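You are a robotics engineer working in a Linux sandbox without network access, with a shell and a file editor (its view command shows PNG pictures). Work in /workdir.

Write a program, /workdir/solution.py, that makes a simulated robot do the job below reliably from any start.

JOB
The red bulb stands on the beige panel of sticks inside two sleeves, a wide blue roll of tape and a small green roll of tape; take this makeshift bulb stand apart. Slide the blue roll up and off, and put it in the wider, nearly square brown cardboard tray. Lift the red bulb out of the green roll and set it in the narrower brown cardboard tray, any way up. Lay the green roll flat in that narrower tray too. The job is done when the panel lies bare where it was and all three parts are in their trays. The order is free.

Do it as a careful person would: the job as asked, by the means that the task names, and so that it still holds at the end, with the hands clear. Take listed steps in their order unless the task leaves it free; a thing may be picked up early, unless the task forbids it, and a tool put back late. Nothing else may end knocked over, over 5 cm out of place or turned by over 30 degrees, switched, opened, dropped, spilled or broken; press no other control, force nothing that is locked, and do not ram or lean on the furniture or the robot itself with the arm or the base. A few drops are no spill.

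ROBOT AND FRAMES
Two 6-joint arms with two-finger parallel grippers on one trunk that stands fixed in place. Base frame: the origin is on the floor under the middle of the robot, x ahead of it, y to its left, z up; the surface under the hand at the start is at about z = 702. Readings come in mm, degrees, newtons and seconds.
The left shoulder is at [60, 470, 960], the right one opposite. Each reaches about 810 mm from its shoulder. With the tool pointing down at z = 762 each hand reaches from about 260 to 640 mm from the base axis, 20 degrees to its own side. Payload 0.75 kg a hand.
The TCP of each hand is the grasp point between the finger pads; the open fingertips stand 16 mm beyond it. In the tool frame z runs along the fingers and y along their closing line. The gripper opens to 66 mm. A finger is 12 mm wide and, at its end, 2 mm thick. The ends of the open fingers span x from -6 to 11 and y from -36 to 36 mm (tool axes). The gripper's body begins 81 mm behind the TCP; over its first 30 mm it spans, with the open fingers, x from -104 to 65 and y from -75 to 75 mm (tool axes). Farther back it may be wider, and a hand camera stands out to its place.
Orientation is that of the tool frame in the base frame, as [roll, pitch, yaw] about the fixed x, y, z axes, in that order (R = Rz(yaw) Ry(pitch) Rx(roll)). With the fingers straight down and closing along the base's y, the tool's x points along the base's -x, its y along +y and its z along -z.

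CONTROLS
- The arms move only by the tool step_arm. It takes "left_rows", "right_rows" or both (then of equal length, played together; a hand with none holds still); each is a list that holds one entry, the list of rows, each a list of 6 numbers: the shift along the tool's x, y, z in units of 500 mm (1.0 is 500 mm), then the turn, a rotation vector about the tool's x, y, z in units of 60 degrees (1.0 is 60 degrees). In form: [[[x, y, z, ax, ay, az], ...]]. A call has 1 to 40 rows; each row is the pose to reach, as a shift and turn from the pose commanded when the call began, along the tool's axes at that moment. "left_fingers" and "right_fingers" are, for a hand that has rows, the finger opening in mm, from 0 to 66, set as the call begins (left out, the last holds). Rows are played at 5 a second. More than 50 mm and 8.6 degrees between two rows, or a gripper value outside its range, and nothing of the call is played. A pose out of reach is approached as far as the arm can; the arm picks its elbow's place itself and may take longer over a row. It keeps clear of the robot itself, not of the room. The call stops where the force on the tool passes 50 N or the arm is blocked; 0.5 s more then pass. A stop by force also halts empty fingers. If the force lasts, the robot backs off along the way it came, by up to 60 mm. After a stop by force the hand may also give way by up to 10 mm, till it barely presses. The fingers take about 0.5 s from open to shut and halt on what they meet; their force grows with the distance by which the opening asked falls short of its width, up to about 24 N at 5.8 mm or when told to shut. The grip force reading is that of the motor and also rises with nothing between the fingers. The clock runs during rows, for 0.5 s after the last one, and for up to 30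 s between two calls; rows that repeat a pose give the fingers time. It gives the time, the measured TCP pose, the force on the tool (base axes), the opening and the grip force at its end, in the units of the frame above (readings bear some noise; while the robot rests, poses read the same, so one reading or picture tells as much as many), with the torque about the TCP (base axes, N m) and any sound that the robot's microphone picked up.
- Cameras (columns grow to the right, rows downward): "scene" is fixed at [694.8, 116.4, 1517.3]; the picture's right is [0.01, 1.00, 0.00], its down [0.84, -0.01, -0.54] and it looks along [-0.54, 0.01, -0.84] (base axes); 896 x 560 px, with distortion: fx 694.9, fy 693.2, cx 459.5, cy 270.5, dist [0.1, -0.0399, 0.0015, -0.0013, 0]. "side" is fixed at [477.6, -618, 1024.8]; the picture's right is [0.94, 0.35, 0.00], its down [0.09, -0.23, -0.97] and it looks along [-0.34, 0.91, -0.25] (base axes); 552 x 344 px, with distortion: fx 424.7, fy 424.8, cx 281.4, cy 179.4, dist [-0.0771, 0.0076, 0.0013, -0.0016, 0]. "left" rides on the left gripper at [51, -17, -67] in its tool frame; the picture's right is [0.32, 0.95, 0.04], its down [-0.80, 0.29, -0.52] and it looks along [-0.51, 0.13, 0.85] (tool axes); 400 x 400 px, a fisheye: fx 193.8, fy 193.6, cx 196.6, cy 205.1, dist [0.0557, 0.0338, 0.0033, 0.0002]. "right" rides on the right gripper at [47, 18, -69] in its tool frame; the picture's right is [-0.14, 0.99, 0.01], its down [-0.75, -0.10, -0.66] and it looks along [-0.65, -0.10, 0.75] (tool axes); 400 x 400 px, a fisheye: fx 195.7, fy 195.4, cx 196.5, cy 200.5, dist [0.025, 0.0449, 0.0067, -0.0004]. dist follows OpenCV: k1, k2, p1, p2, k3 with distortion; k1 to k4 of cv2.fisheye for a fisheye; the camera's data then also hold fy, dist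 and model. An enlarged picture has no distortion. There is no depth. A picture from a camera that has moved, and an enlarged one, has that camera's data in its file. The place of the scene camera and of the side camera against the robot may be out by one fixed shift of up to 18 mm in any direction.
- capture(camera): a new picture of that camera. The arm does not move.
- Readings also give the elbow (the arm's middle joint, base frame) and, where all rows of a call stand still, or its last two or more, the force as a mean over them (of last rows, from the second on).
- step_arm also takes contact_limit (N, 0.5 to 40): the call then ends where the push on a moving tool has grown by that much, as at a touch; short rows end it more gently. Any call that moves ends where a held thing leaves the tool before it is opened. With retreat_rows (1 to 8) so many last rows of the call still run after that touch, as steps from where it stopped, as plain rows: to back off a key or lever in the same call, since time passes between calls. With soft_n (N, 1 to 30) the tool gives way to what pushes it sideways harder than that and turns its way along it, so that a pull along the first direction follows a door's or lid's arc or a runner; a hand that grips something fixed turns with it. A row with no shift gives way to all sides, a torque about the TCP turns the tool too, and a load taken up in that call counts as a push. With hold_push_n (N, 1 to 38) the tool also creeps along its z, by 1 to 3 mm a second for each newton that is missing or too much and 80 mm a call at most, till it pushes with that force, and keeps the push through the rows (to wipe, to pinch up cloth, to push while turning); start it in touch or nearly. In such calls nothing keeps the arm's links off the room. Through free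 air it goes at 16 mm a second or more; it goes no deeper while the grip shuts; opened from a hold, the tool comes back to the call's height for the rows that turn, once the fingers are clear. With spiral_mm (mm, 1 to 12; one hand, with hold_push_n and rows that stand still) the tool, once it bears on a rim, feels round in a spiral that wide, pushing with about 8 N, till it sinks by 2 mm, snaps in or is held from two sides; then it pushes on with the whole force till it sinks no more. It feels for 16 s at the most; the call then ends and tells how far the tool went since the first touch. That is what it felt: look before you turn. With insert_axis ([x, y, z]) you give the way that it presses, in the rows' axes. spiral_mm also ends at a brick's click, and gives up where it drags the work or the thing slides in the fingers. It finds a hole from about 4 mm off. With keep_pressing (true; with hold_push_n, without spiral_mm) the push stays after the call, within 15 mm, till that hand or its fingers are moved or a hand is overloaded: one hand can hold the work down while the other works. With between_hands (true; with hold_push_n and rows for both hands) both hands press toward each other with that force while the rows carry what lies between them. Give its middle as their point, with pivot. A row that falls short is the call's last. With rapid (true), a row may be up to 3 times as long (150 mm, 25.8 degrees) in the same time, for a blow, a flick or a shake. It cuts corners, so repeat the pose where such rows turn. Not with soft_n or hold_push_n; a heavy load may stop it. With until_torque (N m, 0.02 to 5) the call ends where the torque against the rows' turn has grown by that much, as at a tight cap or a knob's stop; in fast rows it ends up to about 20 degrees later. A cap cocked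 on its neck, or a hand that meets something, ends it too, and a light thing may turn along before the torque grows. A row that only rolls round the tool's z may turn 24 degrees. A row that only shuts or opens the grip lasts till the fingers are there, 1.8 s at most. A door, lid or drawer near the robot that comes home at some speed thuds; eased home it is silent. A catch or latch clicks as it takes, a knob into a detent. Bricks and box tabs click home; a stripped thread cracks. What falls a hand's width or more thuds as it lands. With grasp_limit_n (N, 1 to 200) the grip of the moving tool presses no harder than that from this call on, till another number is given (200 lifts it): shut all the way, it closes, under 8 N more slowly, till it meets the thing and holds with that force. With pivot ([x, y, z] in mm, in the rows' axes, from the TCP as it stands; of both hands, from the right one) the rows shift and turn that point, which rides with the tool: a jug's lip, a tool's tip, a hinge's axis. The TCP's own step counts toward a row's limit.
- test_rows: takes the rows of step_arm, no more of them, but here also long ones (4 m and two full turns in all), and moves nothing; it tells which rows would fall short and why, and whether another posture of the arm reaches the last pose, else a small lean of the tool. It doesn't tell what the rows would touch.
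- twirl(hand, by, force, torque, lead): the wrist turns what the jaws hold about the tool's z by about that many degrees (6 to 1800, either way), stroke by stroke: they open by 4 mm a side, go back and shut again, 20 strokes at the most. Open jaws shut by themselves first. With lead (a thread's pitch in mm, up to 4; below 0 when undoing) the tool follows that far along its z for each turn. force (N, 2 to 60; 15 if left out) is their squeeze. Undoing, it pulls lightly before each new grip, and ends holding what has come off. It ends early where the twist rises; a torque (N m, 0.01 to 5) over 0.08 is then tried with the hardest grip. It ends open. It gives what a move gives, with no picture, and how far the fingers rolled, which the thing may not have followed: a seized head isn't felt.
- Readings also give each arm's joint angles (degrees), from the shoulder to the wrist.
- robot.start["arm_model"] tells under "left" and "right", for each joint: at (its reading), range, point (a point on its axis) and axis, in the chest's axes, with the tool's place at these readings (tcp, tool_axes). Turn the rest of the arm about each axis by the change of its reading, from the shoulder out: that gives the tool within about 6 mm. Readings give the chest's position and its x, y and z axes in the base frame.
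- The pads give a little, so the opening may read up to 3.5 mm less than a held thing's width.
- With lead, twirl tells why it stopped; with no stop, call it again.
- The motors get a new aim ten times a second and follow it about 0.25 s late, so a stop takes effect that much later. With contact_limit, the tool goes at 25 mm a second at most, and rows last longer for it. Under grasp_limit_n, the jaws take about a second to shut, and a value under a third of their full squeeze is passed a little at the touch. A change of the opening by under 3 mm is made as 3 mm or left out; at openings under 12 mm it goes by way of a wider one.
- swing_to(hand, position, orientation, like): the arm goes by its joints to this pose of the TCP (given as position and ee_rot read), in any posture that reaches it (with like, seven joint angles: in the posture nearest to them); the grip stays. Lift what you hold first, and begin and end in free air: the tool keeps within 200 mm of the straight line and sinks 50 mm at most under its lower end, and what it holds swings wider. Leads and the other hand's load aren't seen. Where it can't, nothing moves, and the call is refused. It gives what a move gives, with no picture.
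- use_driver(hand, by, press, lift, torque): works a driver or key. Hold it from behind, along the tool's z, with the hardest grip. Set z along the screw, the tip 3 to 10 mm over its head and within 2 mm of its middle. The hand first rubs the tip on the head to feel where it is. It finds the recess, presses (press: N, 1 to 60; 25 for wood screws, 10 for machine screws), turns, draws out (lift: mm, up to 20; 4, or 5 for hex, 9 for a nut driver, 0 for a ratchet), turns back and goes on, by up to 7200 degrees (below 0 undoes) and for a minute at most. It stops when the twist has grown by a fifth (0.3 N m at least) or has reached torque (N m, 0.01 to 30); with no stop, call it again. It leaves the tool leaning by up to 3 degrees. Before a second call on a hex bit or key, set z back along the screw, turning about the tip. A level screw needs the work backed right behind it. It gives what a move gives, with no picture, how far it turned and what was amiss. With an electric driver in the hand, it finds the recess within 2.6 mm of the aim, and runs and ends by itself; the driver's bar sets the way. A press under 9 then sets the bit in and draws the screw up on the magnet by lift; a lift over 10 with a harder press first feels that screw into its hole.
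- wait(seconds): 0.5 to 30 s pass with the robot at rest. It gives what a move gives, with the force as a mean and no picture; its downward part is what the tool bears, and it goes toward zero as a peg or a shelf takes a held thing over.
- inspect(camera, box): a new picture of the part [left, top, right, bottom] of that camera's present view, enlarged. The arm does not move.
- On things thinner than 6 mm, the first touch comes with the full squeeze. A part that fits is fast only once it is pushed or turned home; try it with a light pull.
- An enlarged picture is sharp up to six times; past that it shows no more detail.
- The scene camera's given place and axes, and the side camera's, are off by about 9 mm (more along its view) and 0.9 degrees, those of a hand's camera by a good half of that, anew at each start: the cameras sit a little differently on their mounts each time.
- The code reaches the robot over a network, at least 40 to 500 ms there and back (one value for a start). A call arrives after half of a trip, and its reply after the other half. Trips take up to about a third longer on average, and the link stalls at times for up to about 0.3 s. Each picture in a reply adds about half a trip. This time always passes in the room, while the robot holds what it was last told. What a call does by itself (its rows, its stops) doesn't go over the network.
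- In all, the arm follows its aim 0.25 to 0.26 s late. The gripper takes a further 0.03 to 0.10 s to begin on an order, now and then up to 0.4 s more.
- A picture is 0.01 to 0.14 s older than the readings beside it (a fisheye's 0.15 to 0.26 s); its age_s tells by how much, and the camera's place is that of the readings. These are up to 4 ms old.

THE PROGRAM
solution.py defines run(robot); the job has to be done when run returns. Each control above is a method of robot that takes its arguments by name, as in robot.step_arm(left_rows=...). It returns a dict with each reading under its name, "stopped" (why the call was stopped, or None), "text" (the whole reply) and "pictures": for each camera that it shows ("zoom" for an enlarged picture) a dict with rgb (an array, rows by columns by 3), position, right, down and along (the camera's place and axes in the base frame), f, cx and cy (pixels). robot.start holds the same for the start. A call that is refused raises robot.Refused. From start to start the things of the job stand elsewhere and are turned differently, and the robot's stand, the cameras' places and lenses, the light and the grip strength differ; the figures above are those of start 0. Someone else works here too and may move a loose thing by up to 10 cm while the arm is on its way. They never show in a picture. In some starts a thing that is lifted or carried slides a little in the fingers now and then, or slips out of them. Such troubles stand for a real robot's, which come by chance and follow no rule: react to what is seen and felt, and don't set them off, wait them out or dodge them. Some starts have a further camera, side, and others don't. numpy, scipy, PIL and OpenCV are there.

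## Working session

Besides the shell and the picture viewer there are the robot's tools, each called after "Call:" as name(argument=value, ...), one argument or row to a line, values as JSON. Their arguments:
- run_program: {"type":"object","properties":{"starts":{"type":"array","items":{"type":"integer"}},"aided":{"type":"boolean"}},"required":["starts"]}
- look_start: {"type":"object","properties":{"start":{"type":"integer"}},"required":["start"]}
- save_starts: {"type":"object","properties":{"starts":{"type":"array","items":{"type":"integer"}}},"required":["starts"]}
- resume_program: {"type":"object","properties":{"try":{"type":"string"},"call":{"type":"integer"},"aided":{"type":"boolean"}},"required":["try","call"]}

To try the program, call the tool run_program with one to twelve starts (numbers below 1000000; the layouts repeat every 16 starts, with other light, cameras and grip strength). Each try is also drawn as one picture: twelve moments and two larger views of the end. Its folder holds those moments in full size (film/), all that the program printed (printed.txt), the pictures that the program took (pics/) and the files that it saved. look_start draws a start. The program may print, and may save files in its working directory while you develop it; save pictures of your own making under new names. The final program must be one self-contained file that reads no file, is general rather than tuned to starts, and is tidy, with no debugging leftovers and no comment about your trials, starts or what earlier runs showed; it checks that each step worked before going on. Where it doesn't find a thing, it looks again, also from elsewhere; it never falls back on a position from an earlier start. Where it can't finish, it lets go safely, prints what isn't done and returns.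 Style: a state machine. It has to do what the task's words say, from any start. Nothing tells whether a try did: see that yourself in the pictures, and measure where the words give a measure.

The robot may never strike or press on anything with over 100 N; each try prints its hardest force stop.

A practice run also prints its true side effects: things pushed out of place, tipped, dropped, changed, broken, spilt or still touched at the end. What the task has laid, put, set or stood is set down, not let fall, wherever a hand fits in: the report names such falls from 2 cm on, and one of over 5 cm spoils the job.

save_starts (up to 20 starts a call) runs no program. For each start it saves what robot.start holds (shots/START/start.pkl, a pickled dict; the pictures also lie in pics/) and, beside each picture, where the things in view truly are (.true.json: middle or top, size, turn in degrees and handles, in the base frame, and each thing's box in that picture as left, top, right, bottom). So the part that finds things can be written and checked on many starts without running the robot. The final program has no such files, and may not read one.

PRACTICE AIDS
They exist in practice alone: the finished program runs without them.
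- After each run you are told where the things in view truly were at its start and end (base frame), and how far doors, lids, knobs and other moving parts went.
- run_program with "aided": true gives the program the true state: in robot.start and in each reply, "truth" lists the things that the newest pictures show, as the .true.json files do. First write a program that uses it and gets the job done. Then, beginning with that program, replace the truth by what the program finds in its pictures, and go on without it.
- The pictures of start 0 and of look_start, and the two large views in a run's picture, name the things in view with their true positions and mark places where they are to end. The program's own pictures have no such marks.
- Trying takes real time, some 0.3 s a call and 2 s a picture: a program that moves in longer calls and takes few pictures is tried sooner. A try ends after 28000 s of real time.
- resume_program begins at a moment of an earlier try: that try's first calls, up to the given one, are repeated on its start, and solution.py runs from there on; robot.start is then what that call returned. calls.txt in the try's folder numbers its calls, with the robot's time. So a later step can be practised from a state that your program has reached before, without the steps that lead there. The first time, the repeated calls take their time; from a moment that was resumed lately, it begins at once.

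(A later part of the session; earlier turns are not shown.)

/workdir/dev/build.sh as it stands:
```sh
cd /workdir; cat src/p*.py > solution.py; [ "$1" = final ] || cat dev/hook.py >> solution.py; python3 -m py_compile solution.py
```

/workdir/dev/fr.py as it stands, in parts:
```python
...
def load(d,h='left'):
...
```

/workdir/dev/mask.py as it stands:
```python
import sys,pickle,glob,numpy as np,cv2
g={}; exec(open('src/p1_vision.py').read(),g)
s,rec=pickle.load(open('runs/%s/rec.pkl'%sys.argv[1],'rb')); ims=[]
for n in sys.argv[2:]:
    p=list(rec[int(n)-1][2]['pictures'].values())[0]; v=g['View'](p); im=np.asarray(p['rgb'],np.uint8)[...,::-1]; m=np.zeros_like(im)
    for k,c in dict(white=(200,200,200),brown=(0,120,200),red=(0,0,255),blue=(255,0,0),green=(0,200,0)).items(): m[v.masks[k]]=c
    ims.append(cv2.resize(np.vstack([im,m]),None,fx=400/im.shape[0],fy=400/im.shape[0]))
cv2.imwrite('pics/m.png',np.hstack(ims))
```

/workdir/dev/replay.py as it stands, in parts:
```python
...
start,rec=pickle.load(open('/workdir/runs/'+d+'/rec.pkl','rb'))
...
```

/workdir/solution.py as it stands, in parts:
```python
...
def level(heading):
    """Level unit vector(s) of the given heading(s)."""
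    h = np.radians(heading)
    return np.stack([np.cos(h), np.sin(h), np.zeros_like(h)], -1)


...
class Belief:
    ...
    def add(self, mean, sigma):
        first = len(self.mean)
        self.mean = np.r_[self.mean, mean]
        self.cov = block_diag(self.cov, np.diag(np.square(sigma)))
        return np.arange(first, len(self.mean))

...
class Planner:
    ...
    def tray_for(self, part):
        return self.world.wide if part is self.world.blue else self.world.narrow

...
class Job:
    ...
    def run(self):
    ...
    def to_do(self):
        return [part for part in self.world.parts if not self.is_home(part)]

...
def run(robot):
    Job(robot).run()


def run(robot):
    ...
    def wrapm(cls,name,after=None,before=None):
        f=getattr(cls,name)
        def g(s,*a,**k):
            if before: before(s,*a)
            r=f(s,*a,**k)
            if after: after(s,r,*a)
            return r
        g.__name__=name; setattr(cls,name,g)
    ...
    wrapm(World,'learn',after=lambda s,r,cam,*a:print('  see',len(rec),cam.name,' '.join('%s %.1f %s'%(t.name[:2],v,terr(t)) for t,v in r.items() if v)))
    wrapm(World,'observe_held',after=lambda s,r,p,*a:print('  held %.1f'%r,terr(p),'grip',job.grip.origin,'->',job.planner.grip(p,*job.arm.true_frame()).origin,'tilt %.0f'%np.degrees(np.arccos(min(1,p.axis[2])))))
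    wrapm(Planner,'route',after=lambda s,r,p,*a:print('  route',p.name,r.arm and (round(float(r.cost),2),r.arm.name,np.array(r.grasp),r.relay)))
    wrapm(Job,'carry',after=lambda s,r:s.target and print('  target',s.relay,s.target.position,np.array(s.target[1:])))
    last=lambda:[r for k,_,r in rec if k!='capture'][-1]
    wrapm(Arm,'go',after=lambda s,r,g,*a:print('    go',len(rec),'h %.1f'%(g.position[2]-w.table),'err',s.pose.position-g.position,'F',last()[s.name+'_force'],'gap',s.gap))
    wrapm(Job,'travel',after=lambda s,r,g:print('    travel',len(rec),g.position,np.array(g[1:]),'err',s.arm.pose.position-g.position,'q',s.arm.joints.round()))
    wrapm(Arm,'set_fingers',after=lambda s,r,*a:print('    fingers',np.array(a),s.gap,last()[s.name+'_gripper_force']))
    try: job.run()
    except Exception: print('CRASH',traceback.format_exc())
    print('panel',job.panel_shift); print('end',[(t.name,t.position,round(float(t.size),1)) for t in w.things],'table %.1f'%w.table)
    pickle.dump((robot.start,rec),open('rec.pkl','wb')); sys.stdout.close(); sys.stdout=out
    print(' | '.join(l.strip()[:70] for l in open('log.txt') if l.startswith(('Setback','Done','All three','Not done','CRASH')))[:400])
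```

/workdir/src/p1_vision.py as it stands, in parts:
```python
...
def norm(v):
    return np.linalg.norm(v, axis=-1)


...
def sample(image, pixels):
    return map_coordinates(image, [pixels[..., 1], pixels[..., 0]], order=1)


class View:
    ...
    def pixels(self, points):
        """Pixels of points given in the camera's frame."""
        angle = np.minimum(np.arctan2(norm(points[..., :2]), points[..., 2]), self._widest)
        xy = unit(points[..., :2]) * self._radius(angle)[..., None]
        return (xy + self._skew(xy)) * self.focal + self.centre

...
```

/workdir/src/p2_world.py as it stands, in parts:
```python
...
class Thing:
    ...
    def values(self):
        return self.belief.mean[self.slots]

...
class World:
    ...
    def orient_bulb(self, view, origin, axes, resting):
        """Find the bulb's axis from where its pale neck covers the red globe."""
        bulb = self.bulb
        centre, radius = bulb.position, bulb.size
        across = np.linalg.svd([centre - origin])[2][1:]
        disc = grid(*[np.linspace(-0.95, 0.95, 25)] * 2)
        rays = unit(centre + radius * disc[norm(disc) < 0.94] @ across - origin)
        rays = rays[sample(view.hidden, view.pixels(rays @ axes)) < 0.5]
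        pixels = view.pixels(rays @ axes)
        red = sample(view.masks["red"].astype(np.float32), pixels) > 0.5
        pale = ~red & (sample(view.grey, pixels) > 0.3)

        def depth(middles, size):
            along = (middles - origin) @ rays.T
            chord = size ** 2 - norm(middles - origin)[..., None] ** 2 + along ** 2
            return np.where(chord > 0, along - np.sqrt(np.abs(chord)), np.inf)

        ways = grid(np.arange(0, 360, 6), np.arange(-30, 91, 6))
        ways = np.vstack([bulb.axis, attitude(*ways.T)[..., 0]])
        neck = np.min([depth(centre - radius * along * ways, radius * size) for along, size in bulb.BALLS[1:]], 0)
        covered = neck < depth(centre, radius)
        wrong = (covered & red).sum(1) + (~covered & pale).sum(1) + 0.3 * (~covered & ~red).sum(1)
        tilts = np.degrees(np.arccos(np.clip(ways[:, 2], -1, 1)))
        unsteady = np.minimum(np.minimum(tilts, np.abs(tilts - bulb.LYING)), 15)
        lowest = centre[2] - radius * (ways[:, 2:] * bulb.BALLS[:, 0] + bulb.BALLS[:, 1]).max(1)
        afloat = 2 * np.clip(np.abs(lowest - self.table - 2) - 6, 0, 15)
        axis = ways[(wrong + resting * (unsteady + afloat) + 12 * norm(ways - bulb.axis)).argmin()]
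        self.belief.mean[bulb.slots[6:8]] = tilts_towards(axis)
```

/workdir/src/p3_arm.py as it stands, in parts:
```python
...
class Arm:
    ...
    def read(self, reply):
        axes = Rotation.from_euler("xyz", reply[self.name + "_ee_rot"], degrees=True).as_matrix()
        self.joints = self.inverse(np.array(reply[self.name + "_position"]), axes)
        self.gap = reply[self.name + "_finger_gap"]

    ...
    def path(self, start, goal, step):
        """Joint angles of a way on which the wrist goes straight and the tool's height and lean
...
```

Call:
run_program(
  starts=[48,49,51,53,54,55,56,57,58,68,76,77],
  aided=true,
)

```text
start 48: the program ran to its end; ended at 226 s after 128 calls; force stops 0; side effects: none; picture: runs/023_start48/film.png
truly, at the start (base frame, mm): masking tape middle [362.0, 169.0, 717.0], turned 69.0 degrees; stick tray middle [422.0, -14.0, 709.0], turned -89.0 degrees; red night bulb middle [362.0, 169.0, 738.0], turned -75.0 degrees; bulb tray top [258.0, 7.0, 706.0], turned -98.0 degrees; insulating tape middle [362.0, 169.0, 714.0], turned 165.0 degrees; popsicle stick middle [540.0, -144.0, 703.0], turned -13.0 degrees; popsicle stick middle [529.0, -54.0, 703.0], turned 157.0 degrees; popsicle stick middle [533.0, -191.0, 703.0], turned -2.0 degrees; popsicle stick middle [453.0, 416.0, 703.0], turned -32.0 degrees; hot glue stick middle [517.0, -273.0, 711.0], turned -90.0 degrees; bulb tray middle [258.0, 7.0, 712.0], turned -98.0 degrees; stick panel middle [362.0, 169.0, 704.0], turned -89.0 degrees; hot glue stick middle [533.0, -274.0, 711.0], turned -88.0 degrees; refill tray middle [541.0, -274.0, 709.0], turned -89.0 degrees; hot glue stick middle [549.0, -276.0, 711.0], turned -90.0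 degrees; popsicle stick middle [563.0, -3.0, 703.0], turned -126.0 degrees
truly, at the end (base frame, mm): masking tape middle [422.0, -4.0, 718.0], turned 109.0 degrees; stick tray middle [423.0, -16.0, 709.0], turned -89.0 degrees; red night bulb middle [263.0, 44.0, 723.0], turned 44.0 degrees; bulb tray top [257.0, 6.0, 706.0], turned -98.0 degrees; insulating tape middle [256.0, -29.0, 715.0], turned -171.0 degrees; popsicle stick middle [453.0, 416.0, 703.0], turned -32.0 degrees; wooden peg middle [479.0, -429.0, 707.0], turned -77.0 degrees; beige peg jaw middle [486.0, -425.0, 707.0], turned to -0.0 degrees (shut 0.0, open 19.0); popsicle stick middle [481.0, 502.0, 703.0], turned -60.0 degrees; wooden peg middle [521.0, -435.0, 707.0], turned -97.0 degrees; brown peg jaw middle [529.0, -434.0, 707.0], turned to -0.0 degrees (shut 0.0, open 19.0); popsicle stick middle [520.0, 442.0, 703.0], turned -6.0 degrees; popsicle stick middle [511.0, 572.0, 703.0], turned 9.0 degrees; hot glue stick middle [517.0, -273.0, 711.0], turned -90.0 degrees; hot glue stick middle [533.0, -274.0, 711.0], turned -88.0 degrees; paint pot lid middle [564.0, 632.0, 750.0], turned -53.0 degrees
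truly, parts that move: beige peg jaw turns from 0 (shut) to 19 (open) degrees: -0 at the start, -0 to -0 on the way, -0 at the end; brown peg jaw turns from 0 (shut) to 19 (open) degrees: -0 at the start, -0 to -0 on the way, -0 at the end; glue gun switch turns from -10 (shut) to 10 (open) degrees: 10 at the start, 10 to 10 on the way, 10 at the end
Done: the panel lies bare where it was, and all three parts lie in the

start 49: the program ran to its end; ended at 273 s after 136 calls; force stops 0; side effects: none; picture: runs/023_start49/film.png
truly, at the start (base frame, mm): masking tape middle [398.0, 100.0, 744.0], turned 57.0 degrees; stick tray middle [464.0, -84.0, 735.0], turned -86.0 degrees; red night bulb middle [394.0, 106.0, 766.0], turned 166.0 degrees; bulb tray top [292.0, -146.0, 732.0], turned -100.0 degrees; insulating tape middle [394.0, 106.0, 741.0], turned 166.0 degrees; bulb tray middle [292.0, -146.0, 739.0], turned -100.0 degrees; popsicle stick middle [523.0, -239.0, 729.0], turned 11.0 degrees; popsicle stick middle [557.0, -99.0, 729.0], turned -103.0 degrees; stick panel middle [394.0, 106.0, 730.0], turned -86.0 degrees; popsicle stick middle [644.0, -118.0, 729.0], turned -135.0 degrees; popsicle stick middle [626.0, -251.0, 729.0], turned 11.0 degrees; hot glue stick middle [574.0, -352.0, 737.0], turned -87.0 degrees; hot glue stick middle [591.0, -353.0, 737.0], turned -85.0 degrees; refill tray middle [600.0, -352.0, 736.0], turned -86.0 degrees; hot glue stick middle [608.0, -354.0, 737.0], turned -87.0 degrees; hot glue stick middle [624.0, -349.0, 737.0], turned -85.0 degrees
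truly, at the end (base frame, mm): masking tape middle [465.0, -78.0, 744.0], turned 54.0 degrees; stick tray middle [464.0, -84.0, 735.0], turned -86.0 degrees; red night bulb middle [284.0, -184.0, 751.0], turned 106.0 degrees; bulb tray top [291.0, -146.0, 732.0], turned -100.0 degrees; insulating tape middle [292.0, -115.0, 741.0], turned -111.0 degrees; popsicle stick middle [474.0, 478.0, 729.0], turned -45.0 degrees; popsicle stick middle [519.0, 425.0, 729.0], turned -21.0 degrees; popsicle stick middle [522.0, 399.0, 729.0], turned -32.0 degrees; wooden peg middle [541.0, -517.0, 734.0], turned -74.0 degrees; popsicle stick middle [538.0, 520.0, 729.0], turned 15.0 degrees; beige peg jaw middle [548.0, -512.0, 734.0], turned to -0.0 degrees (shut 0.0, open 19.0); hot glue stick middle [574.0, -352.0, 737.0], turned -87.0 degrees; hot glue stick middle [591.0, -353.0, 737.0], turned -85.0 degrees; wooden peg middle [585.0, -522.0, 734.0], turned -94.0 degrees; paint pot lid middle [600.0, 601.0, 778.0], turned -50.0 degrees; popsicle stick middle [523.0, -239.0, 729.0], turned 11.0 degrees
truly, parts that move: beige peg jaw turns from 0 (shut) to 19 (open) degrees: -0 at the start, -0 to -0 on the way, -0 at the end; brown peg jaw turns from 0 (shut) to 19 (open) degrees: -0 at the start, -0 to -0 on the way, -0 at the end
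Done: the panel lies bare where it was, and all three parts lie in the

start 51: the program ran to its end; ended at 271 s after 148 calls; force stops 0; side effects: none; picture: runs/023_start51/film.png
truly, at the start (base frame, mm): masking tape middle [402.0, 83.0, 719.0], turned 34.0 degrees; stick tray middle [437.0, -111.0, 712.0], turned -95.0 degrees; red night bulb middle [396.0, 81.0, 740.0], turned -3.0 degrees; bulb tray top [274.0, -151.0, 708.0], turned -179.0 degrees; insulating tape middle [400.0, 78.0, 716.0], turned 113.0 degrees; stick panel middle [400.0, 78.0, 706.0], turned -95.0 degrees; bulb tray middle [274.0, -151.0, 714.0], turned -179.0 degrees; popsicle stick middle [478.0, -283.0, 705.0], turned 58.0 degrees; popsicle stick middle [511.0, -91.0, 705.0], turned -121.0 degrees; popsicle stick middle [549.0, -261.0, 705.0], turned 27.0 degrees; hot glue stick middle [501.0, -379.0, 713.0], turned -96.0 degrees; hot glue stick middle [516.0, -382.0, 713.0], turned -94.0 degrees; popsicle stick middle [578.0, -124.0, 705.0], turned -146.0 degrees; refill tray middle [524.0, -383.0, 711.0], turned -95.0 degrees; hot glue stick middle [532.0, -386.0, 713.0], turned -96.0 degrees; hot glue stick middle [547.0, -384.0, 713.0], turned -94.0 degrees
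truly, at the end (base frame, mm): masking tape middle [438.0, -105.0, 720.0], turned 4.0 degrees; stick tray middle [437.0, -111.0, 711.0], turned -95.0 degrees; red night bulb middle [314.0, -152.0, 726.0], turned 30.0 degrees; bulb tray top [276.0, -150.0, 708.0], turned -179.0 degrees; insulating tape middle [240.0, -154.0, 716.0], turned -134.0 degrees; wooden peg middle [445.0, -529.0, 709.0], turned -83.0 degrees; beige peg jaw middle [452.0, -526.0, 709.0], turned to -0.0 degrees (shut 0.0, open 19.0); hot glue stick middle [501.0, -379.0, 713.0], turned -96.0 degrees; hot glue stick middle [516.0, -382.0, 713.0], turned -94.0 degrees; wooden peg middle [485.0, -541.0, 709.0], turned -103.0 degrees; hot glue stick middle [532.0, -386.0, 713.0], turned -96.0 degrees; brown peg jaw middle [493.0, -541.0, 709.0], turned to -0.0 degrees (shut 0.0, open 19.0); refill tray middle [524.0, -383.0, 711.0], turned -95.0 degrees; popsicle stick middle [522.0, 438.0, 705.0], turned -33.0 degrees; popsicle stick middle [478.0, -283.0, 705.0], turned 58.0 degrees; hot glue stick middle [547.0, -384.0, 713.0], turned -94.0 degrees
truly, parts that move: beige peg jaw turns from 0 (shut) to 19 (open) degrees: -0 at the start, -0 to -0 on the way, -0 at the end; brown peg jaw turns from 0 (shut) to 19 (open) degrees: -0 at the start, -0 to -0 on the way, -0 at the end
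Done: the panel lies bare where it was, and all three parts lie in the

start 53: the program ran to its end; ended at 239 s after 128 calls; force stops 0; side effects: none; picture: runs/023_start53/film.png
truly, at the start (base frame, mm): masking tape middle [425.0, 162.0, 733.0], turned 52.0 degrees; stick tray middle [486.0, -27.0, 724.0], turned -89.0 degrees; red night bulb middle [425.0, 162.0, 754.0], turned -168.0 degrees; bulb tray top [295.0, -78.0, 721.0], turned -83.0 degrees; insulating tape middle [425.0, 162.0, 729.0], turned -134.0 degrees; bulb tray middle [295.0, -78.0, 728.0], turned -83.0 degrees; popsicle stick middle [536.0, -184.0, 718.0], turned 65.0 degrees; hot glue stick middle [582.0, -294.0, 726.0], turned -90.0 degrees; stick panel middle [425.0, 162.0, 719.0], turned -89.0 degrees; hot glue stick middle [598.0, -295.0, 726.0], turned -88.0 degrees; popsicle stick middle [636.0, -172.0, 718.0], turned 3.0 degrees; refill tray middle [607.0, -295.0, 725.0], turned -89.0 degrees; hot glue stick middle [615.0, -297.0, 726.0], turned -90.0 degrees; popsicle stick middle [608.0, -17.0, 718.0], turned -164.0 degrees; popsicle stick middle [630.0, -56.0, 718.0], turned 162.0 degrees; hot glue stick middle [631.0, -293.0, 726.0], turned -88.0 degrees
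truly, at the end (base frame, mm): masking tape middle [487.0, -13.0, 733.0], turned 134.0 degrees; stick tray middle [486.0, -27.0, 724.0], turned -89.0 degrees; red night bulb middle [303.0, -113.0, 740.0], turned 78.0 degrees; bulb tray top [295.0, -80.0, 721.0], turned -84.0 degrees; insulating tape middle [296.0, -43.0, 730.0], turned -61.0 degrees; wooden peg middle [542.0, -454.0, 722.0], turned -77.0 degrees; beige peg jaw middle [550.0, -450.0, 722.0], turned to -0.0 degrees (shut 0.0, open 19.0); wooden peg middle [585.0, -461.0, 722.0], turned -97.0 degrees; brown peg jaw middle [593.0, -460.0, 722.0], turned to -0.0 degrees (shut 0.0, open 19.0); popsicle stick middle [601.0, 388.0, 718.0], turned -57.0 degrees; hot glue stick middle [582.0, -294.0, 726.0], turned -90.0 degrees; stick panel middle [425.0, 162.0, 719.0], turned -89.0 degrees; hot glue stick middle [598.0, -295.0, 726.0], turned -88.0 degrees; refill tray middle [607.0, -295.0, 725.0], turned -89.0 degrees; hot glue stick middle [615.0, -297.0, 726.0], turned -90.0 degrees; popsicle stick middle [536.0, -184.0, 718.0], turned 65.0 degrees
truly, parts that move: beige peg jaw turns from 0 (shut) to 19 (open) degrees: -0 at the start, -0 to -0 on the way, -0 at the end; brown peg jaw turns from 0 (shut) to 19 (open) degrees: -0 at the start, -0 to -0 on the way, -0 at the end; wire stand turns from 0 (shut) to 50 (open) degrees: 0 at the start, 0 to 0 on the way, 0 at the end; glue gun trigger turns from 0 (shut) to 20 (open) degrees: -0 at the start, -0 to -0 on the way, -0 at the end; glue gun switch turns from -10 (shut) to 10 (open) degrees: 10 at the start, 10 to 10 on the way, 10 at the end
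Done: the panel lies bare where it was, and all three parts lie in the

start 54: the program ran to its end; ended at 270 s after 141 calls; force stops 0; side effects: none; picture: runs/023_start54/film.png
truly, at the start (base frame, mm): masking tape middle [423.0, 130.0, 742.0], turned -94.0 degrees; stick tray middle [492.0, -59.0, 734.0], turned -87.0 degrees; red night bulb middle [423.0, 130.0, 764.0], turned 124.0 degrees; bulb tray top [315.0, -74.0, 731.0], turned 72.0 degrees; insulating tape middle [423.0, 130.0, 740.0], turned 158.0 degrees; stick panel middle [423.0, 130.0, 729.0], turned -87.0 degrees; bulb tray middle [315.0, -74.0, 737.0], turned 72.0 degrees; popsicle stick middle [543.0, -196.0, 728.0], turned 1.0 degrees; popsicle stick middle [556.0, -222.0, 728.0], turned -13.0 degrees; popsicle stick middle [600.0, -104.0, 728.0], turned 163.0 degrees
truly, at the end (base frame, mm): masking tape middle [491.0, -43.0, 744.0], turned -13.0 degrees; stick tray middle [492.0, -59.0, 734.0], turned -87.0 degrees; red night bulb middle [302.0, -114.0, 749.0], turned 44.0 degrees; bulb tray top [317.0, -78.0, 731.0], turned 72.0 degrees; insulating tape middle [327.0, -50.0, 740.0], turned -179.0 degrees; popsicle stick middle [562.0, 390.0, 728.0], turned -21.0 degrees; wooden peg middle [564.0, -490.0, 732.0], turned -75.0 degrees; beige peg jaw middle [572.0, -485.0, 732.0], turned to -0.0 degrees (shut 0.0, open 19.0); popsicle stick middle [588.0, 357.0, 728.0], turned 2.0 degrees; hot glue stick middle [599.0, -326.0, 736.0], turned -88.0 degrees; wooden peg middle [608.0, -496.0, 732.0], turned -95.0 degrees; brown peg jaw middle [617.0, -494.0, 732.0], turned to -0.0 degrees (shut 0.0, open 19.0); hot glue stick middle [616.0, -327.0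, 736.0], turned -86.0 degrees; popsicle stick middle [556.0, -222.0, 728.0], turned -13.0 degrees; refill tray middle [624.0, -327.0, 734.0], turned -87.0 degrees; hot glue stick middle [632.0, -328.0, 736.0], turned -88.0 degrees
truly, parts that move: beige peg jaw turns from 0 (shut) to 19 (open) degrees: -0 at the start, -0 to -0 on the way, -0 at the end; brown peg jaw turns from 0 (shut) to 19 (open) degrees: -0 at the start, -0 to -0 on the way, -0 at the end; wire stand turns from 0 (shut) to 50 (open) degrees: 0 at the start, 0 to 0 on the way, 0 at the end
Done: the panel lies bare where it was, and all three parts lie in the

start 55: the program ran to its end; ended at 230 s after 118 calls; force stops 0; side effects: none; picture: runs/023_start55/film.png
truly, at the start (base frame, mm): masking tape middle [472.0, 148.0, 810.0], turned -174.0 degrees; stick tray middle [539.0, -70.0, 800.0], turned -90.0 degrees; red night bulb middle [477.0, 139.0, 834.0], turned -163.0 degrees; bulb tray top [355.0, -113.0, 797.0], turned 101.0 degrees; insulating tape middle [477.0, 139.0, 806.0], turned 16.0 degrees; bulb tray middle [355.0, -113.0, 804.0], turned 101.0 degrees; stick panel middle [477.0, 139.0, 795.0], turned -90.0 degrees; popsicle stick middle [648.0, -227.0, 794.0], turned -24.0 degrees; popsicle stick middle [673.0, -16.0, 794.0], turned 178.0 degrees; popsicle stick middle [677.0, -272.0, 794.0], turned -1.0 degrees; hot glue stick middle [637.0, -366.0, 803.0], turned -91.0 degrees; popsicle stick middle [695.0, -58.0, 794.0], turned 156.0 degrees
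truly, at the end (base frame, mm): masking tape middle [541.0, -55.0, 810.0], turned 126.0 degrees; stick tray middle [539.0, -70.0, 800.0], turned -90.0 degrees; red night bulb middle [373.0, -151.0, 817.0], turned 17.0 degrees; bulb tray top [356.0, -114.0, 797.0], turned 101.0 degrees; insulating tape middle [355.0, -76.0, 806.0], turned 87.0 degrees; wooden peg middle [589.0, -541.0, 798.0], turned -78.0 degrees; beige peg jaw middle [597.0, -537.0, 798.0], turned to -0.0 degrees (shut 0.0, open 19.0); popsicle stick middle [621.0, 534.0, 794.0], turned 22.0 degrees; hot glue stick middle [637.0, -366.0, 803.0], turned -91.0 degrees; bulb tray middle [356.0, -114.0, 804.0], turned 101.0 degrees; popsicle stick middle [655.0, 400.0, 794.0], turned 31.0 degrees; stick panel middle [477.0, 140.0, 795.0], turned -90.0 degrees; wooden peg middle [636.0, -551.0, 798.0], turned -98.0 degrees; hot glue stick middle [655.0, -368.0, 803.0], turned -89.0 degrees; popsicle stick middle [660.0, 499.0, 794.0], turned -4.0 degrees; brown peg jaw middle [644.0, -549.0, 798.0], turned to -0.0 degrees (shut 0.0, open 19.0)
truly, parts that move: beige peg jaw turns from 0 (shut) to 19 (open) degrees: -0 at the start, -0 to -0 on the way, -0 at the end; brown peg jaw turns from 0 (shut) to 19 (open) degrees: -0 at the start, -0 to -0 on the way, -0 at the end; wire stand turns from 0 (shut) to 50 (open) degrees: 0 at the start, 0 to 0 on the way, 0 at the end
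Done: the panel lies bare where it was, and all three parts lie in the

start 56: the program ran to its end; ended at 306 s after 171 calls; force stops 0; side effects: none; picture: runs/023_start56/film.png
truly, at the start (base frame, mm): masking tape middle [468.0, 57.0, 758.0], turned -179.0 degrees; stick tray middle [515.0, -140.0, 751.0], turned -93.0 degrees; red night bulb middle [464.0, 57.0, 780.0], turned 33.0 degrees; bulb tray top [318.0, -66.0, 746.0], turned 93.0 degrees; insulating tape middle [468.0, 57.0, 755.0], turned 127.0 degrees; stick panel middle [468.0, 57.0, 744.0], turned -93.0 degrees; bulb tray middle [318.0, -66.0, 753.0], turned 93.0 degrees; popsicle stick middle [572.0, -99.0, 744.0], turned -121.0 degrees; popsicle stick middle [606.0, -268.0, 744.0], turned 46.0 degrees; popsicle stick middle [592.0, -313.0, 744.0], turned 15.0 degrees; popsicle stick middle [582.0, 403.0, 744.0], turned 12.0 degrees; popsicle stick middle [680.0, 275.0, 744.0], turned 11.0 degrees; popsicle stick middle [667.0, -189.0, 744.0], turned 168.0 degrees; hot glue stick middle [593.0, -420.0, 752.0], turned -94.0 degrees; hot glue stick middle [609.0, -423.0, 752.0], turned -92.0 degrees; popsicle stick middle [634.0, 433.0, 744.0], turned 18.0 degrees
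truly, at the end (base frame, mm): masking tape middle [516.0, -127.0, 760.0], turned 176.0 degrees; stick tray middle [515.0, -140.0, 751.0], turned -93.0 degrees; red night bulb middle [313.0, -103.0, 765.0], turned 77.0 degrees; bulb tray top [318.0, -66.0, 746.0], turned 93.0 degrees; insulating tape middle [322.0, -30.0, 755.0], turned 109.0 degrees; wooden peg middle [539.0, -581.0, 748.0], turned -81.0 degrees; hot glue stick middle [593.0, -420.0, 752.0], turned -94.0 degrees; beige peg jaw middle [547.0, -577.0, 748.0], turned to -0.0 degrees (shut 0.0, open 19.0); popsicle stick middle [582.0, 403.0, 744.0], turned 12.0 degrees; hot glue stick middle [609.0, -423.0, 752.0], turned -92.0 degrees; refill tray middle [618.0, -424.0, 750.0], turned -93.0 degrees; popsicle stick middle [592.0, -313.0, 744.0], turned 15.0 degrees; hot glue stick middle [625.0, -426.0, 752.0], turned -94.0 degrees; wooden peg middle [582.0, -592.0, 748.0], turned -101.0 degrees; brown peg jaw middle [591.0, -591.0, 748.0], turned to -0.0 degrees (shut 0.0, open 19.0); hot glue stick middle [642.0, -423.0, 752.0], turned -92.0 degrees
truly, parts that move: beige peg jaw turns from 0 (shut) to 19 (open) degrees: -0 at the start, -0 to -0 on the way, -0 at the end; brown peg jaw turns from 0 (shut) to 19 (open) degrees: -0 at the start, -0 to -0 on the way, -0 at the end
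Setback: stopped in row 6 (right hand): the held thing left the tool;  | Done: the panel lies bare where it was, and all three parts lie in the

start 57: the program ran to its end; ended at 227 s after 136 calls; force stops 0; side effects: none; picture: runs/023_start57/film.png
truly, at the start (base frame, mm): masking tape middle [429.0, 222.0, 798.0], turned 142.0 degrees; stick tray middle [513.0, 24.0, 790.0], turned -84.0 degrees; red night bulb middle [426.0, 225.0, 822.0], turned -8.0 degrees; bulb tray top [296.0, 135.0, 785.0], turned -83.0 degrees; insulating tape middle [429.0, 222.0, 795.0], turned -19.0 degrees; stick panel middle [429.0, 222.0, 783.0], turned -84.0 degrees; bulb tray middle [296.0, 135.0, 792.0], turned -83.0 degrees; popsicle stick middle [589.0, 470.0, 782.0], turned -55.0 degrees; stick offcut middle [632.0, 426.0, 782.0], turned -31.0 degrees; popsicle stick middle [551.0, -124.0, 782.0], turned 11.0 degrees; popsicle stick middle [539.0, 563.0, 782.0], turned 9.0 degrees; popsicle stick middle [604.0, 16.0, 782.0], turned -138.0 degrees; popsicle stick middle [510.0, 620.0, 782.0], turned 14.0 degrees
truly, at the end (base frame, mm): masking tape middle [512.0, 37.0, 799.0], turned -176.0 degrees; stick tray middle [513.0, 24.0, 789.0], turned -84.0 degrees; red night bulb middle [286.0, 173.0, 805.0], turned 18.0 degrees; bulb tray top [296.0, 135.0, 785.0], turned -83.0 degrees; insulating tape middle [296.0, 95.0, 795.0], turned -56.0 degrees; stick panel middle [429.0, 221.0, 783.0], turned -84.0 degrees; popsicle stick middle [539.0, 563.0, 782.0], turned 9.0 degrees; popsicle stick middle [510.0, 620.0, 782.0], turned 14.0 degrees; popsicle stick middle [589.0, 470.0, 782.0], turned -55.0 degrees; wooden peg middle [615.0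, -432.0, 786.0], turned -72.0 degrees; beige peg jaw middle [622.0, -427.0, 786.0], turned to -0.0 degrees (shut 0.0, open 19.0); bulb tray middle [296.0, 135.0, 792.0], turned -83.0 degrees; popsicle stick middle [526.0, 660.0, 782.0], turned 33.0 degrees; stick offcut middle [632.0, 426.0, 782.0], turned -31.0 degrees; popsicle stick middle [499.0, 687.0, 782.0], turned 49.0 degrees; wooden peg middle [661.0, -435.0, 786.0], turned -92.0 degrees
truly, parts that move: beige peg jaw turns from 0 (shut) to 19 (open) degrees: -0 at the start, -0 to -0 on the way, -0 at the end; brown peg jaw turns from 0 (shut) to 19 (open) degrees: -0 at the start, -0 to -0 on the way, -0 at the end
Done: the panel lies bare where it was, and all three parts lie in the

start 58: the program ran to its end; ended at 227 s after 129 calls; force stops 0; side effects: none; picture: runs/023_start58/film.png
truly, at the start (base frame, mm): masking tape middle [437.0, 174.0, 797.0], turned 131.0 degrees; stick tray middle [506.0, -30.0, 788.0], turned -88.0 degrees; red night bulb middle [440.0, 173.0, 821.0], turned -81.0 degrees; bulb tray top [332.0, -97.0, 785.0], turned 57.0 degrees; insulating tape middle [437.0, 174.0, 794.0], turned -13.0 degrees; bulb tray middle [332.0, -97.0, 792.0], turned 57.0 degrees; popsicle stick middle [571.0, -186.0, 781.0], turned 38.0 degrees; stick panel middle [437.0, 174.0, 782.0], turned -88.0 degrees; popsicle stick middle [626.0, -214.0, 781.0], turned 16.0 degrees; popsicle stick middle [647.0, -52.0, 781.0], turned -175.0 degrees; hot glue stick middle [615.0, -319.0, 790.0], turned -89.0 degrees; hot glue stick middle [633.0, -321.0, 790.0], turned -87.0 degrees; refill tray middle [642.0, -320.0, 789.0], turned -88.0 degrees; hot glue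 stick middle [651.0, -322.0, 790.0], turned -89.0 degrees; hot glue stick middle [668.0, -317.0, 790.0], turned -87.0 degrees
truly, at the end (base frame, mm): masking tape middle [507.0, -24.0, 798.0], turned -90.0 degrees; stick tray middle [506.0, -30.0, 788.0], turned -88.0 degrees; red night bulb middle [298.0, -139.0, 804.0], turned -165.0 degrees; bulb tray top [332.0, -97.0, 785.0], turned 57.0 degrees; insulating tape middle [345.0, -68.0, 795.0], turned -15.0 degrees; wooden peg middle [575.0, -494.0, 785.0], turned -76.0 degrees; beige peg jaw middle [583.0, -490.0, 785.0], turned to -0.0 degrees (shut 0.0, open 19.0); popsicle stick middle [574.0, 512.0, 781.0], turned -45.0 degrees; stick offcut middle [589.0, 411.0, 781.0], turned -94.0 degrees; stick panel middle [437.0, 174.0, 783.0], turned -88.0 degrees; wooden peg middle [622.0, -501.0, 785.0], turned -96.0 degrees; hot glue stick middle [615.0, -319.0, 790.0], turned -89.0 degrees; brown peg jaw middle [630.0, -500.0, 785.0], turned to -0.0 degrees (shut 0.0, open 19.0); popsicle stick middle [638.0, 452.0, 781.0], turned -4.0 degrees; hot glue stick middle [633.0, -321.0, 790.0], turned -87.0 degrees; refill tray middle [642.0, -320.0, 789.0], turned -88.0 degrees
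truly, parts that move: beige peg jaw turns from 0 (shut) to 19 (open) degrees: -0 at the start, -0 to -0 on the way, -0 at the end; brown peg jaw turns from 0 (shut) to 19 (open) degrees: -0 at the start, -0 to -0 on the way, -0 at the end
Done: the panel lies bare where it was, and all three parts lie in the

start 68: the program ran to its end; ended at 291 s after 134 calls; force stops 0; side effects: none; picture: runs/023_start68/film.png
truly, at the start (base frame, mm): masking tape middle [494.0, 77.0, 827.0], turned -91.0 degrees; stick tray middle [534.0, -142.0, 817.0], turned -96.0 degrees; red night bulb middle [494.0, 77.0, 852.0], turned -76.0 degrees; bulb tray top [349.0, -146.0, 814.0], turned -111.0 degrees; insulating tape middle [494.0, 77.0, 824.0], turned -90.0 degrees; bulb tray middle [349.0, -146.0, 822.0], turned -111.0 degrees; stick panel middle [494.0, 77.0, 812.0], turned -96.0 degrees; popsicle stick middle [607.0, -359.0, 811.0], turned -4.0 degrees; popsicle stick middle [645.0, -301.0, 811.0], turned 31.0 degrees; popsicle stick middle [653.0, 289.0, 811.0], turned 3.0 degrees; popsicle stick middle [683.0, -108.0, 811.0], turned 164.0 degrees; popsicle stick middle [695.0, -184.0, 811.0], turned 173.0 degrees
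truly, at the end (base frame, mm): masking tape middle [536.0, -126.0, 828.0], turned -107.0 degrees; stick tray middle [535.0, -142.0, 817.0], turned -96.0 degrees; red night bulb middle [329.0, -184.0, 835.0], turned -85.0 degrees; bulb tray top [347.0, -146.0, 814.0], turned -111.0 degrees; insulating tape middle [358.0, -108.0, 825.0], turned -80.0 degrees; hot glue stick middle [603.0, -455.0, 820.0], turned -97.0 degrees; wooden peg middle [536.0, -628.0, 815.0], turned -84.0 degrees; bulb tray middle [347.0, -146.0, 822.0], turned -111.0 degrees; beige peg jaw middle [544.0, -624.0, 815.0], turned to -0.0 degrees (shut 0.0, open 19.0); hot glue stick middle [621.0, -459.0, 820.0], turned -95.0 degrees; popsicle stick middle [607.0, -359.0, 811.0], turned -4.0 degrees; refill tray middle [631.0, -460.0, 819.0], turned -96.0 degrees; hot glue stick middle [639.0, -463.0, 820.0], turned -97.0 degrees; hot glue stick middle [657.0, -460.0, 820.0], turned -95.0 degrees; wooden peg middle [582.0, -642.0, 815.0], turned -104.0 degrees; brown peg jaw middle [592.0, -642.0, 815.0], turned to -0.0 degrees (shut 0.0, open 19.0)
truly, parts that move: beige peg jaw turns from 0 (shut) to 19 (open) degrees: -0 at the start, -0 to -0 on the way, -0 at the end; brown peg jaw turns from 0 (shut) to 19 (open) degrees: -0 at the start, -0 to -0 on the way, -0 at the end
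Done: the panel lies bare where it was, and all three parts lie in the

start 76: the program ran to its end; ended at 397 s after 224 calls; force stops 0; side effects: none; picture: runs/023_start76/film.png
truly, at the start (base frame, mm): masking tape middle [527.0, 140.0, 707.0], turned 71.0 degrees; stick tray middle [570.0, -48.0, 700.0], turned -94.0 degrees; red night bulb middle [527.0, 140.0, 728.0], turned 148.0 degrees; bulb tray top [400.0, -6.0, 696.0], turned 107.0 degrees; insulating tape middle [527.0, 140.0, 704.0], turned 117.0 degrees; stick panel middle [527.0, 140.0, 694.0], turned -94.0 degrees; bulb tray middle [400.0, -6.0, 702.0], turned 107.0 degrees; popsicle stick middle [617.0, -203.0, 693.0], turned -11.0 degrees
truly, at the end (base frame, mm): masking tape middle [572.0, -54.0, 709.0], turned 110.0 degrees; stick tray middle [573.0, -45.0, 700.0], turned -95.0 degrees; red night bulb middle [401.0, -48.0, 713.0], turned 66.0 degrees; bulb tray top [400.0, -6.0, 696.0], turned 107.0 degrees; insulating tape middle [401.0, 18.0, 704.0], turned 98.0 degrees; wooden peg middle [590.0, -467.0, 697.0], turned -82.0 degrees; beige peg jaw middle [598.0, -463.0, 697.0], turned to -0.0 degrees (shut 0.0, open 19.0)
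truly, parts that move: beige peg jaw turns from 0 (shut) to 19 (open) degrees: -0 at the start, -0 to -0 on the way, -0 at the end; wire stand turns from 0 (shut) to 50 (open) degrees: 0 at the start, 0 to 0 on the way, 0 at the end
Setback: stopped in row 6 (left hand): the held thing left the tool; t | Done: the panel lies bare where it was, and all three parts lie in the

start 77: the program ran to its end; ended at 394 s after 201 calls; force stops 0; side effects: none; picture: runs/023_start77/film.png
truly, at the start (base frame, mm): masking tape middle [544.0, 88.0, 752.0], turned 19.0 degrees; stick tray middle [574.0, -110.0, 743.0], turned -97.0 degrees; red night bulb middle [539.0, 88.0, 774.0], turned 69.0 degrees; bulb tray top [395.0, -191.0, 740.0], turned 95.0 degrees; insulating tape middle [539.0, 88.0, 749.0], turned -123.0 degrees; stick panel middle [539.0, 88.0, 738.0], turned -97.0 degrees; bulb tray middle [395.0, -191.0, 747.0], turned 95.0 degrees; popsicle stick middle [649.0, -247.0, 737.0], turned -8.0 degrees; popsicle stick middle [678.0, 341.0, 737.0], turned -62.0 degrees; popsicle stick middle [681.0, -93.0, 737.0], turned -135.0 degrees; hot glue stick middle [634.0, -392.0, 745.0], turned -98.0 degrees; popsicle stick middle [675.0, -304.0, 737.0], turned 0.0 degrees; hot glue stick middle [650.0, -396.0, 745.0], turned -96.0 degrees; refill tray middle [659.0, -397.0, 744.0], turned -97.0 degrees; hot glue stick middle [666.0, -399.0, 745.0], turned -98.0 degrees
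truly, at the end (base frame, mm): masking tape middle [573.0, -125.0, 752.0], turned 32.0 degrees; stick tray middle [574.0, -110.0, 743.0], turned -97.0 degrees; red night bulb middle [394.0, -155.0, 759.0], turned -113.0 degrees; bulb tray top [395.0, -192.0, 740.0], turned 95.0 degrees; insulating tape middle [394.0, -228.0, 749.0], turned -159.0 degrees; bulb tray middle [395.0, -192.0, 747.0], turned 95.0 degrees; wooden peg middle [572.0, -547.0, 741.0], turned -85.0 degrees; beige peg jaw middle [580.0, -544.0, 741.0], turned to -0.0 degrees (shut 0.0, open 19.0); hot glue stick middle [634.0, -392.0, 745.0], turned -98.0 degrees; wooden peg middle [614.0, -561.0, 741.0], turned -105.0 degrees; brown peg jaw middle [623.0, -560.0, 741.0], turned to -0.0 degrees (shut 0.0, open 19.0); hot glue stick middle [650.0, -396.0, 745.0], turned -96.0 degrees; refill tray middle [659.0, -397.0, 744.0], turned -97.0 degrees; hot glue stick middle [666.0, -399.0, 745.0], turned -98.0 degrees; popsicle stick middle [671.0, 442.0, 737.0], turned -31.0 degrees; hot glue stick middle [683.0, -398.0, 745.0], turned -96.0 degrees
truly, parts that move: beige peg jaw turns from 0 (shut) to 19 (open) degrees: -0 at the start, -0 to -0 on the way, -0 at the end; brown peg jaw turns from 0 (shut) to 19 (open) degrees: -0 at the start, -0 to -0 on the way, -0 at the end
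Done: the panel lies bare where it was, and all three parts lie in the
```

```bash
cd /workdir && python3 dev/ev.py 023; for s in 76 56; do echo == $s; grep -E "Setback|route|target" runs/023_start$s/log.txt | cut -c1-130; done; python3 - <<'E'
import glob,re,numpy as np
# largest relative errors at the last look before each grasp
for d in sorted(glob.glob('/workdir/runs/023_*')):
    L=open(d+'/log.txt').read().splitlines(); out=[]
    for l in L:
        if l.startswith('  see'):
            e={a:np.array(b.split(),float) for a,b in re.findall(r'(bl|gr|re|wi|na) \d\.\d e\[([^\]]*)\]',l)}
            if len(e)>=2:
                m=np.median(list(e.values()),0)
                out+=[(round(float(np.linalg.norm(v-m)),1),k,l.split()[1]) for k,v in e.items()]
    print(d[-11:],sorted(out)[-3:], [l for l in L if l.startswith('panel')][0][:10])
E
```

```text
023_start48 128 blue(-12,0) z4 t1 green(34,3) z4 t0 bulb(-38,0) z-11 t76 panel [0. 1. 0.] 
023_start49 136 blue(-5,1) z4 t0 green(-30,-4) z4 t0 bulb(38,0) z-10 t76 panel [ 0. -1.  0.] 
023_start51 148 blue(-6,0) z4 t1 green(36,3) z4 t0 bulb(-37,2) z-7 t76 panel [0. 0. 0.] 
023_start53 128 blue(-13,1) z3 t0 green(-36,4) z3 t0 bulb(33,4) z-14 t76 panel [0. 0. 0.] 
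023_start54 141 blue(-16,0) z4 t1 green(29,0) z4 t0 bulb(-38,3) z-13 t76 panel [ 1. -1.  0.] 
023_start55 118 blue(-15,2) z4 t0 green(37,-6) z4 t0 bulb(-39,-9) z-13 t76 panel [0. 1. 0.] 
023_start56 171 blue(-13,0) z4 t1 green(35,-5) z3 t0 bulb(-36,6) z-16 t76 panel [0. 0. 0.] 
023_start57 136 blue(-13,0) z4 t1 green(39,-4) z4 t0 bulb(-38,-5) z-12 t76 panel [ 0. -1.  0.] 
023_start58 129 blue(-5,1) z5 t0 green(31,4) z5 t0 bulb(-53,5) z-16 t76 panel [0. 0. 1.] 
023_start68 134 blue(-16,0) z4 t0 green(-39,-3) z4 t0 bulb(41,-3) z-17 t76 panel [0. 0. 0.] 
023_start76 224 blue(9,0) z4 t1 green(22,-7) z4 t0 bulb(-40,11) z-15 t77 panel [0. 0. 0.] 178:set_down:wide[3 3 0]
023_start77 201 blue(15,0) z4 t0 green(-35,4) z4 t0 bulb(36,-2) z-12 t76 panel [0. 0. 0.] 
== 76
  route red bulb (2.17, 'left', array([-78.,  40.,   1.]), False)
  route red bulb (2.07, 'left', array([-84.,  40.,   1.]), False)
  target False [400.3 -40.  725.6] [-192.2  -32. ]
  route blue roll (11.62, 'left', array([-54.,  30.,   1.]), True)
Setback: stopped in row 6 (left hand): the held thing left the tool; the commanded pose is now the measured one
  route blue roll (11.6, 'left', array([-54.,  30.,   1.]), True)
  target True [555.2  38.  727.3] [-18.3  30. ]
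  route blue roll (3.3, 'right', array([24., 30., -1.]), False)
  route blue roll (3.08, 'right', array([18., 25., -1.]), False)
  target False [583.5 -92.7 717. ] [18.8 23. ]
  route green roll (0.19, 'left', array([-6., 10.,  1.]), False)
  target False [400.1  41.1 719.7] [-6.7 13. ]
== 56
  route red bulb (1.44, 'right', array([66., 40.,  1.]), False)
  route red bulb (1.42, 'right', array([66., 40.,  1.]), False)
  target False [ 311.2 -101.9  779.7] [150.2 -33. ]
  route blue roll (2.28, 'right', array([36., 25., -1.]), False)
Setback: stopped in row 6 (right hand): the held thing left the tool; the commanded pose is now the measured one
  route blue roll (1.04, 'right', array([18., 20., -1.]), False)
  target False [ 530.7 -170.9  770.7] [18.3 18. ]
  route green roll (0.18, 'left', array([-78.,  10.,  -1.]), False)
  route green roll (0.19, 'left', array([-78.,  10.,  -1.]), False)
  target False [304.1 -25.1 767.8] [-90.   9.]
023_start48 [(3.4, 'wi', '10'), (3.5, 're', '127'), (4.6, 'gr', '38')] panel 0.93
023_start49 [(1.9, 'na', '86'), (2.2, 'na', '10'), (2.5, 're', '74')] panel 1.00
023_start51 [(2.8, 'wi', '136'), (3.0, 're', '147'), (3.1, 'na', '79')] panel 4.45
023_start53 [(2.0, 're', '127'), (2.1, 'gr', '89'), (3.2, 're', '127')] panel 1.80
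023_start54 [(2.8, 're', '134'), (2.9, 're', '140'), (3.5, 're', '140')] panel 4.00
023_start55 [(2.5, 'na', '10'), (3.0, 'na', '10'), (3.0, 're', '109')] panel 6.68
023_start56 [(4.1, 're', '119'), (4.6, 'wi', '10'), (4.7, 'na', '10')] panel 1.44
023_start57 [(3.1, 'wi', '10'), (3.4, 're', '54'), (3.6, 're', '86')] panel 0.54
023_start58 [(4.1, 're', '120'), (4.1, 'wi', '10'), (4.3, 're', '128')] panel 1.76
023_start68 [(3.6, 'wi', '10'), (4.2, 're', '71'), (6.3, 'na', '10')] panel 1.87
023_start76 [(4.9, 're', '183'), (5.6, 're', '171'), (16.1, 're', '205')] panel 1.97
023_start77 [(6.1, 'na', '10'), (8.5, 'bl', '10'), (8.5, 'wi', '10')] panel 1.61
```

```bash
cd /workdir && grep -E "see.* re |^# (set_down|carry|release)" runs/023_start76/log.txt | sed -E 's/(bl|gr|wi|na) [01]\.[0-9] e\[[^]]*\] t[0-9]+\/[0-9]+//g' | tail -22 | cut -c1-100; python3 dev/mask.py 023_start76 205 183
```

```text
  see 135 left  re 0.7 e[5.  4.1 2.6] t90/77   
  see 143 right  re 0.7 e[3.3 1.9 3.6] t90/77   
  see 143 right  re 0.6 e[4.2 2.4 3.2] t90/77   
  see 146 right  re 0.7 e[4.4 2.1 3.7] t90/77   
  see 151 right  re 0.7 e[4.3 1.9 3.5] t90/77   
  see 157 right  re 0.7 e[3.8 1.7 4.1] t90/77   
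  see 162 right  re 0.6 e[3.  1.4 3. ] t84/77  
  see 171 right re 0.3 e[ 2.1 -1.2  3. ] t84/77  
# carry call 171 cpu 18
# set_down call 172 cpu 18
# release call 178 cpu 18
  see 183 right  re 0.7 e[ 1.1 -0.7  4.8] t90/77  
  see 185 right  re 0.7 e[2.5 1.8 5.2] t90/77  
# carry call 203 cpu 20
# set_down call 204 cpu 20
  see 205 left re 0.6 e[-8.5 14.8  1.2] t72/77  
  see 207 left re 0.7 e[3.8 2.7 3.6] t84/77 
# release call 210 cpu 21
  see 217 left re 0.8 e[3.4 3.2 4.9] t90/77  
  see 223 scene  re 0.7 e[3.3 3.4 5. ] t90/77   
  see 223 left re 0.4 e[1.6 3.8 4.8] t90/77   
  see 223 left  re 0.8 e[2.9 3.3 3.8] t84/77   
```

View /workdir/pics/m.png

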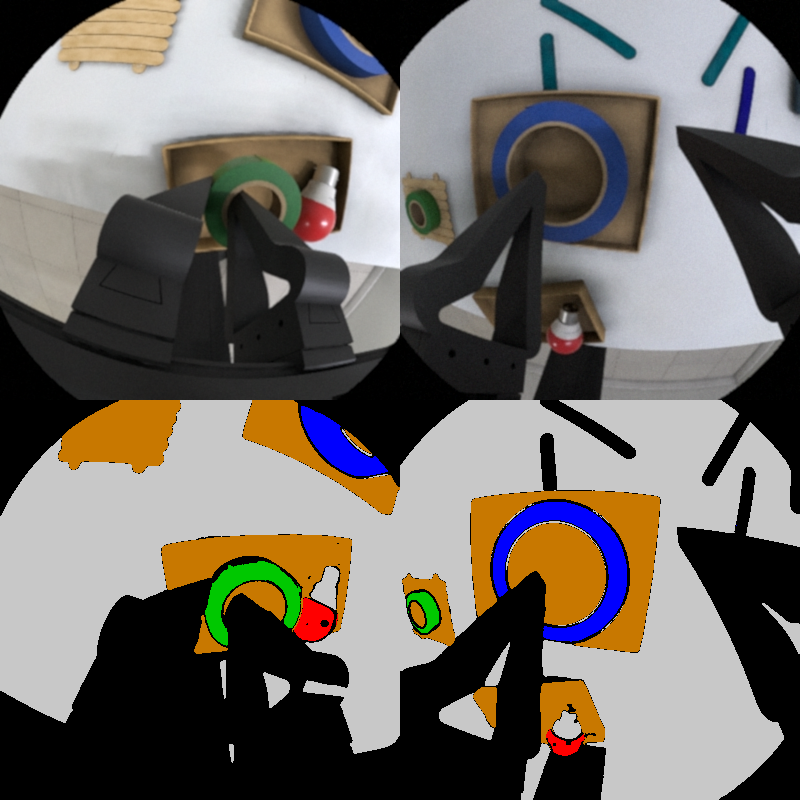

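```bash
cd /workdir && python3 - <<'E'
import sys; sys.path.insert(0,'dev'); from ed import *
sub(2,'''        rays = rays[sample(view.hidden, view.pixels(rays @ axes)) < 0.5]
''','''        in_front = view.hidden + (view.masks["green"] | view.masks["blue"])
        rays = rays[sample(cv2.dilate(in_front, np.ones((5, 5))), view.pixels(rays @ axes)) < 0.5]
''')
E
python3 dev/replay.py 023_start76 | grep -E "see.* re |CRASH|DIVER" | sed -E 's/(bl|gr|wi|na) [01]\.[0-9] e\[[^]]*\] t[0-9]+\/[0-9]+//g' | tail -8 | cut -c1-100
python3 - <<'E'
# has any job thing ever been displaced without the robot (a 'someone else' event) in recorded runs?
import pickle,glob,numpy as np
for d in sorted(glob.glob('/workdir/runs/0[12]*')):
    try: s,rec=pickle.load(open(d+'/rec.pkl','rb'))
    except Exception: continue
    last={}
    for i,(k,kw,r) in enumerate([('s',0,s)]+rec):
        if k not in('s','capture'): continue
        for t in r.get('truth',[]):
            if t['name'] in('stick tray','bulb tray','stick panel') and 'centre' in t:
                c=np.array(t['centre'])
                if t['name'] in last and np.linalg.norm(c-last[t['name']])>12: print(d[-12:],i,t['name'],c-last[t['name']])
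                last[t['name']]=c
E
```

```text
  see 183 right  re 0.7 e[ 1.1 -0.7  4.8] t90/77  
  see 185 right  re 0.7 e[2.5 1.8 5.2] t90/77  
  see 205 left re 0.6 e[3.3 2.2 3.7] t84/77  
  see 210 left re 0.7 e[3.8 2.7 3.6] t84/77 
  see 220 left re 0.8 e[3.4 3.2 4.9] t90/77  
  see 226 scene  re 0.7 e[3.3 3.4 5. ] t90/77   
  see 226 left re 0.4 e[1.6 3.8 4.8] t90/77   
  see 226 left  re 0.8 e[2.9 3.3 3.8] t84/77   
```

```bash
cd /workdir && cat > dev/inject.py <<'E'
import sys
s=open('/workdir/solution.py').read()
s=s.replace("    try: job.run()\n",'''    rng=np.random.default_rng(int(abs(robot.start['left_position'][0]*10)+abs(robot.start['right_force'][0]*1000))); done=set()
    def shift(key,things):
        if key not in done:
            done.add(key); d=rng.uniform(50,100)*level(rng.uniform(0,360))[:2]; print('INJECT',key,d)
            for t in things:
                w.belief.mean[t.slots[3:5]]+=d
                if t in w.trays: w.belief.mean[t.slots[8]]+=rng.uniform(-25,25)
    wrapm(Job,'carry',before=lambda s:shift('c'+s.part.name,[s.planner.tray_for(s.part)]))
    def pre(s):
        p=s.to_do()[:1]
        if p==[w.bulb] and s.trained: shift('stand',w.parts)
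        if p==[w.green]: shift('green',p)
    wrapm(Job,'choose',before=pre)
    try: job.run()
''')
open('/workdir/solution.py','w').write(s)
E
sh dev/build.sh && python3 dev/inject.py && python3 -m py_compile solution.py
```

```text
(no output)
```

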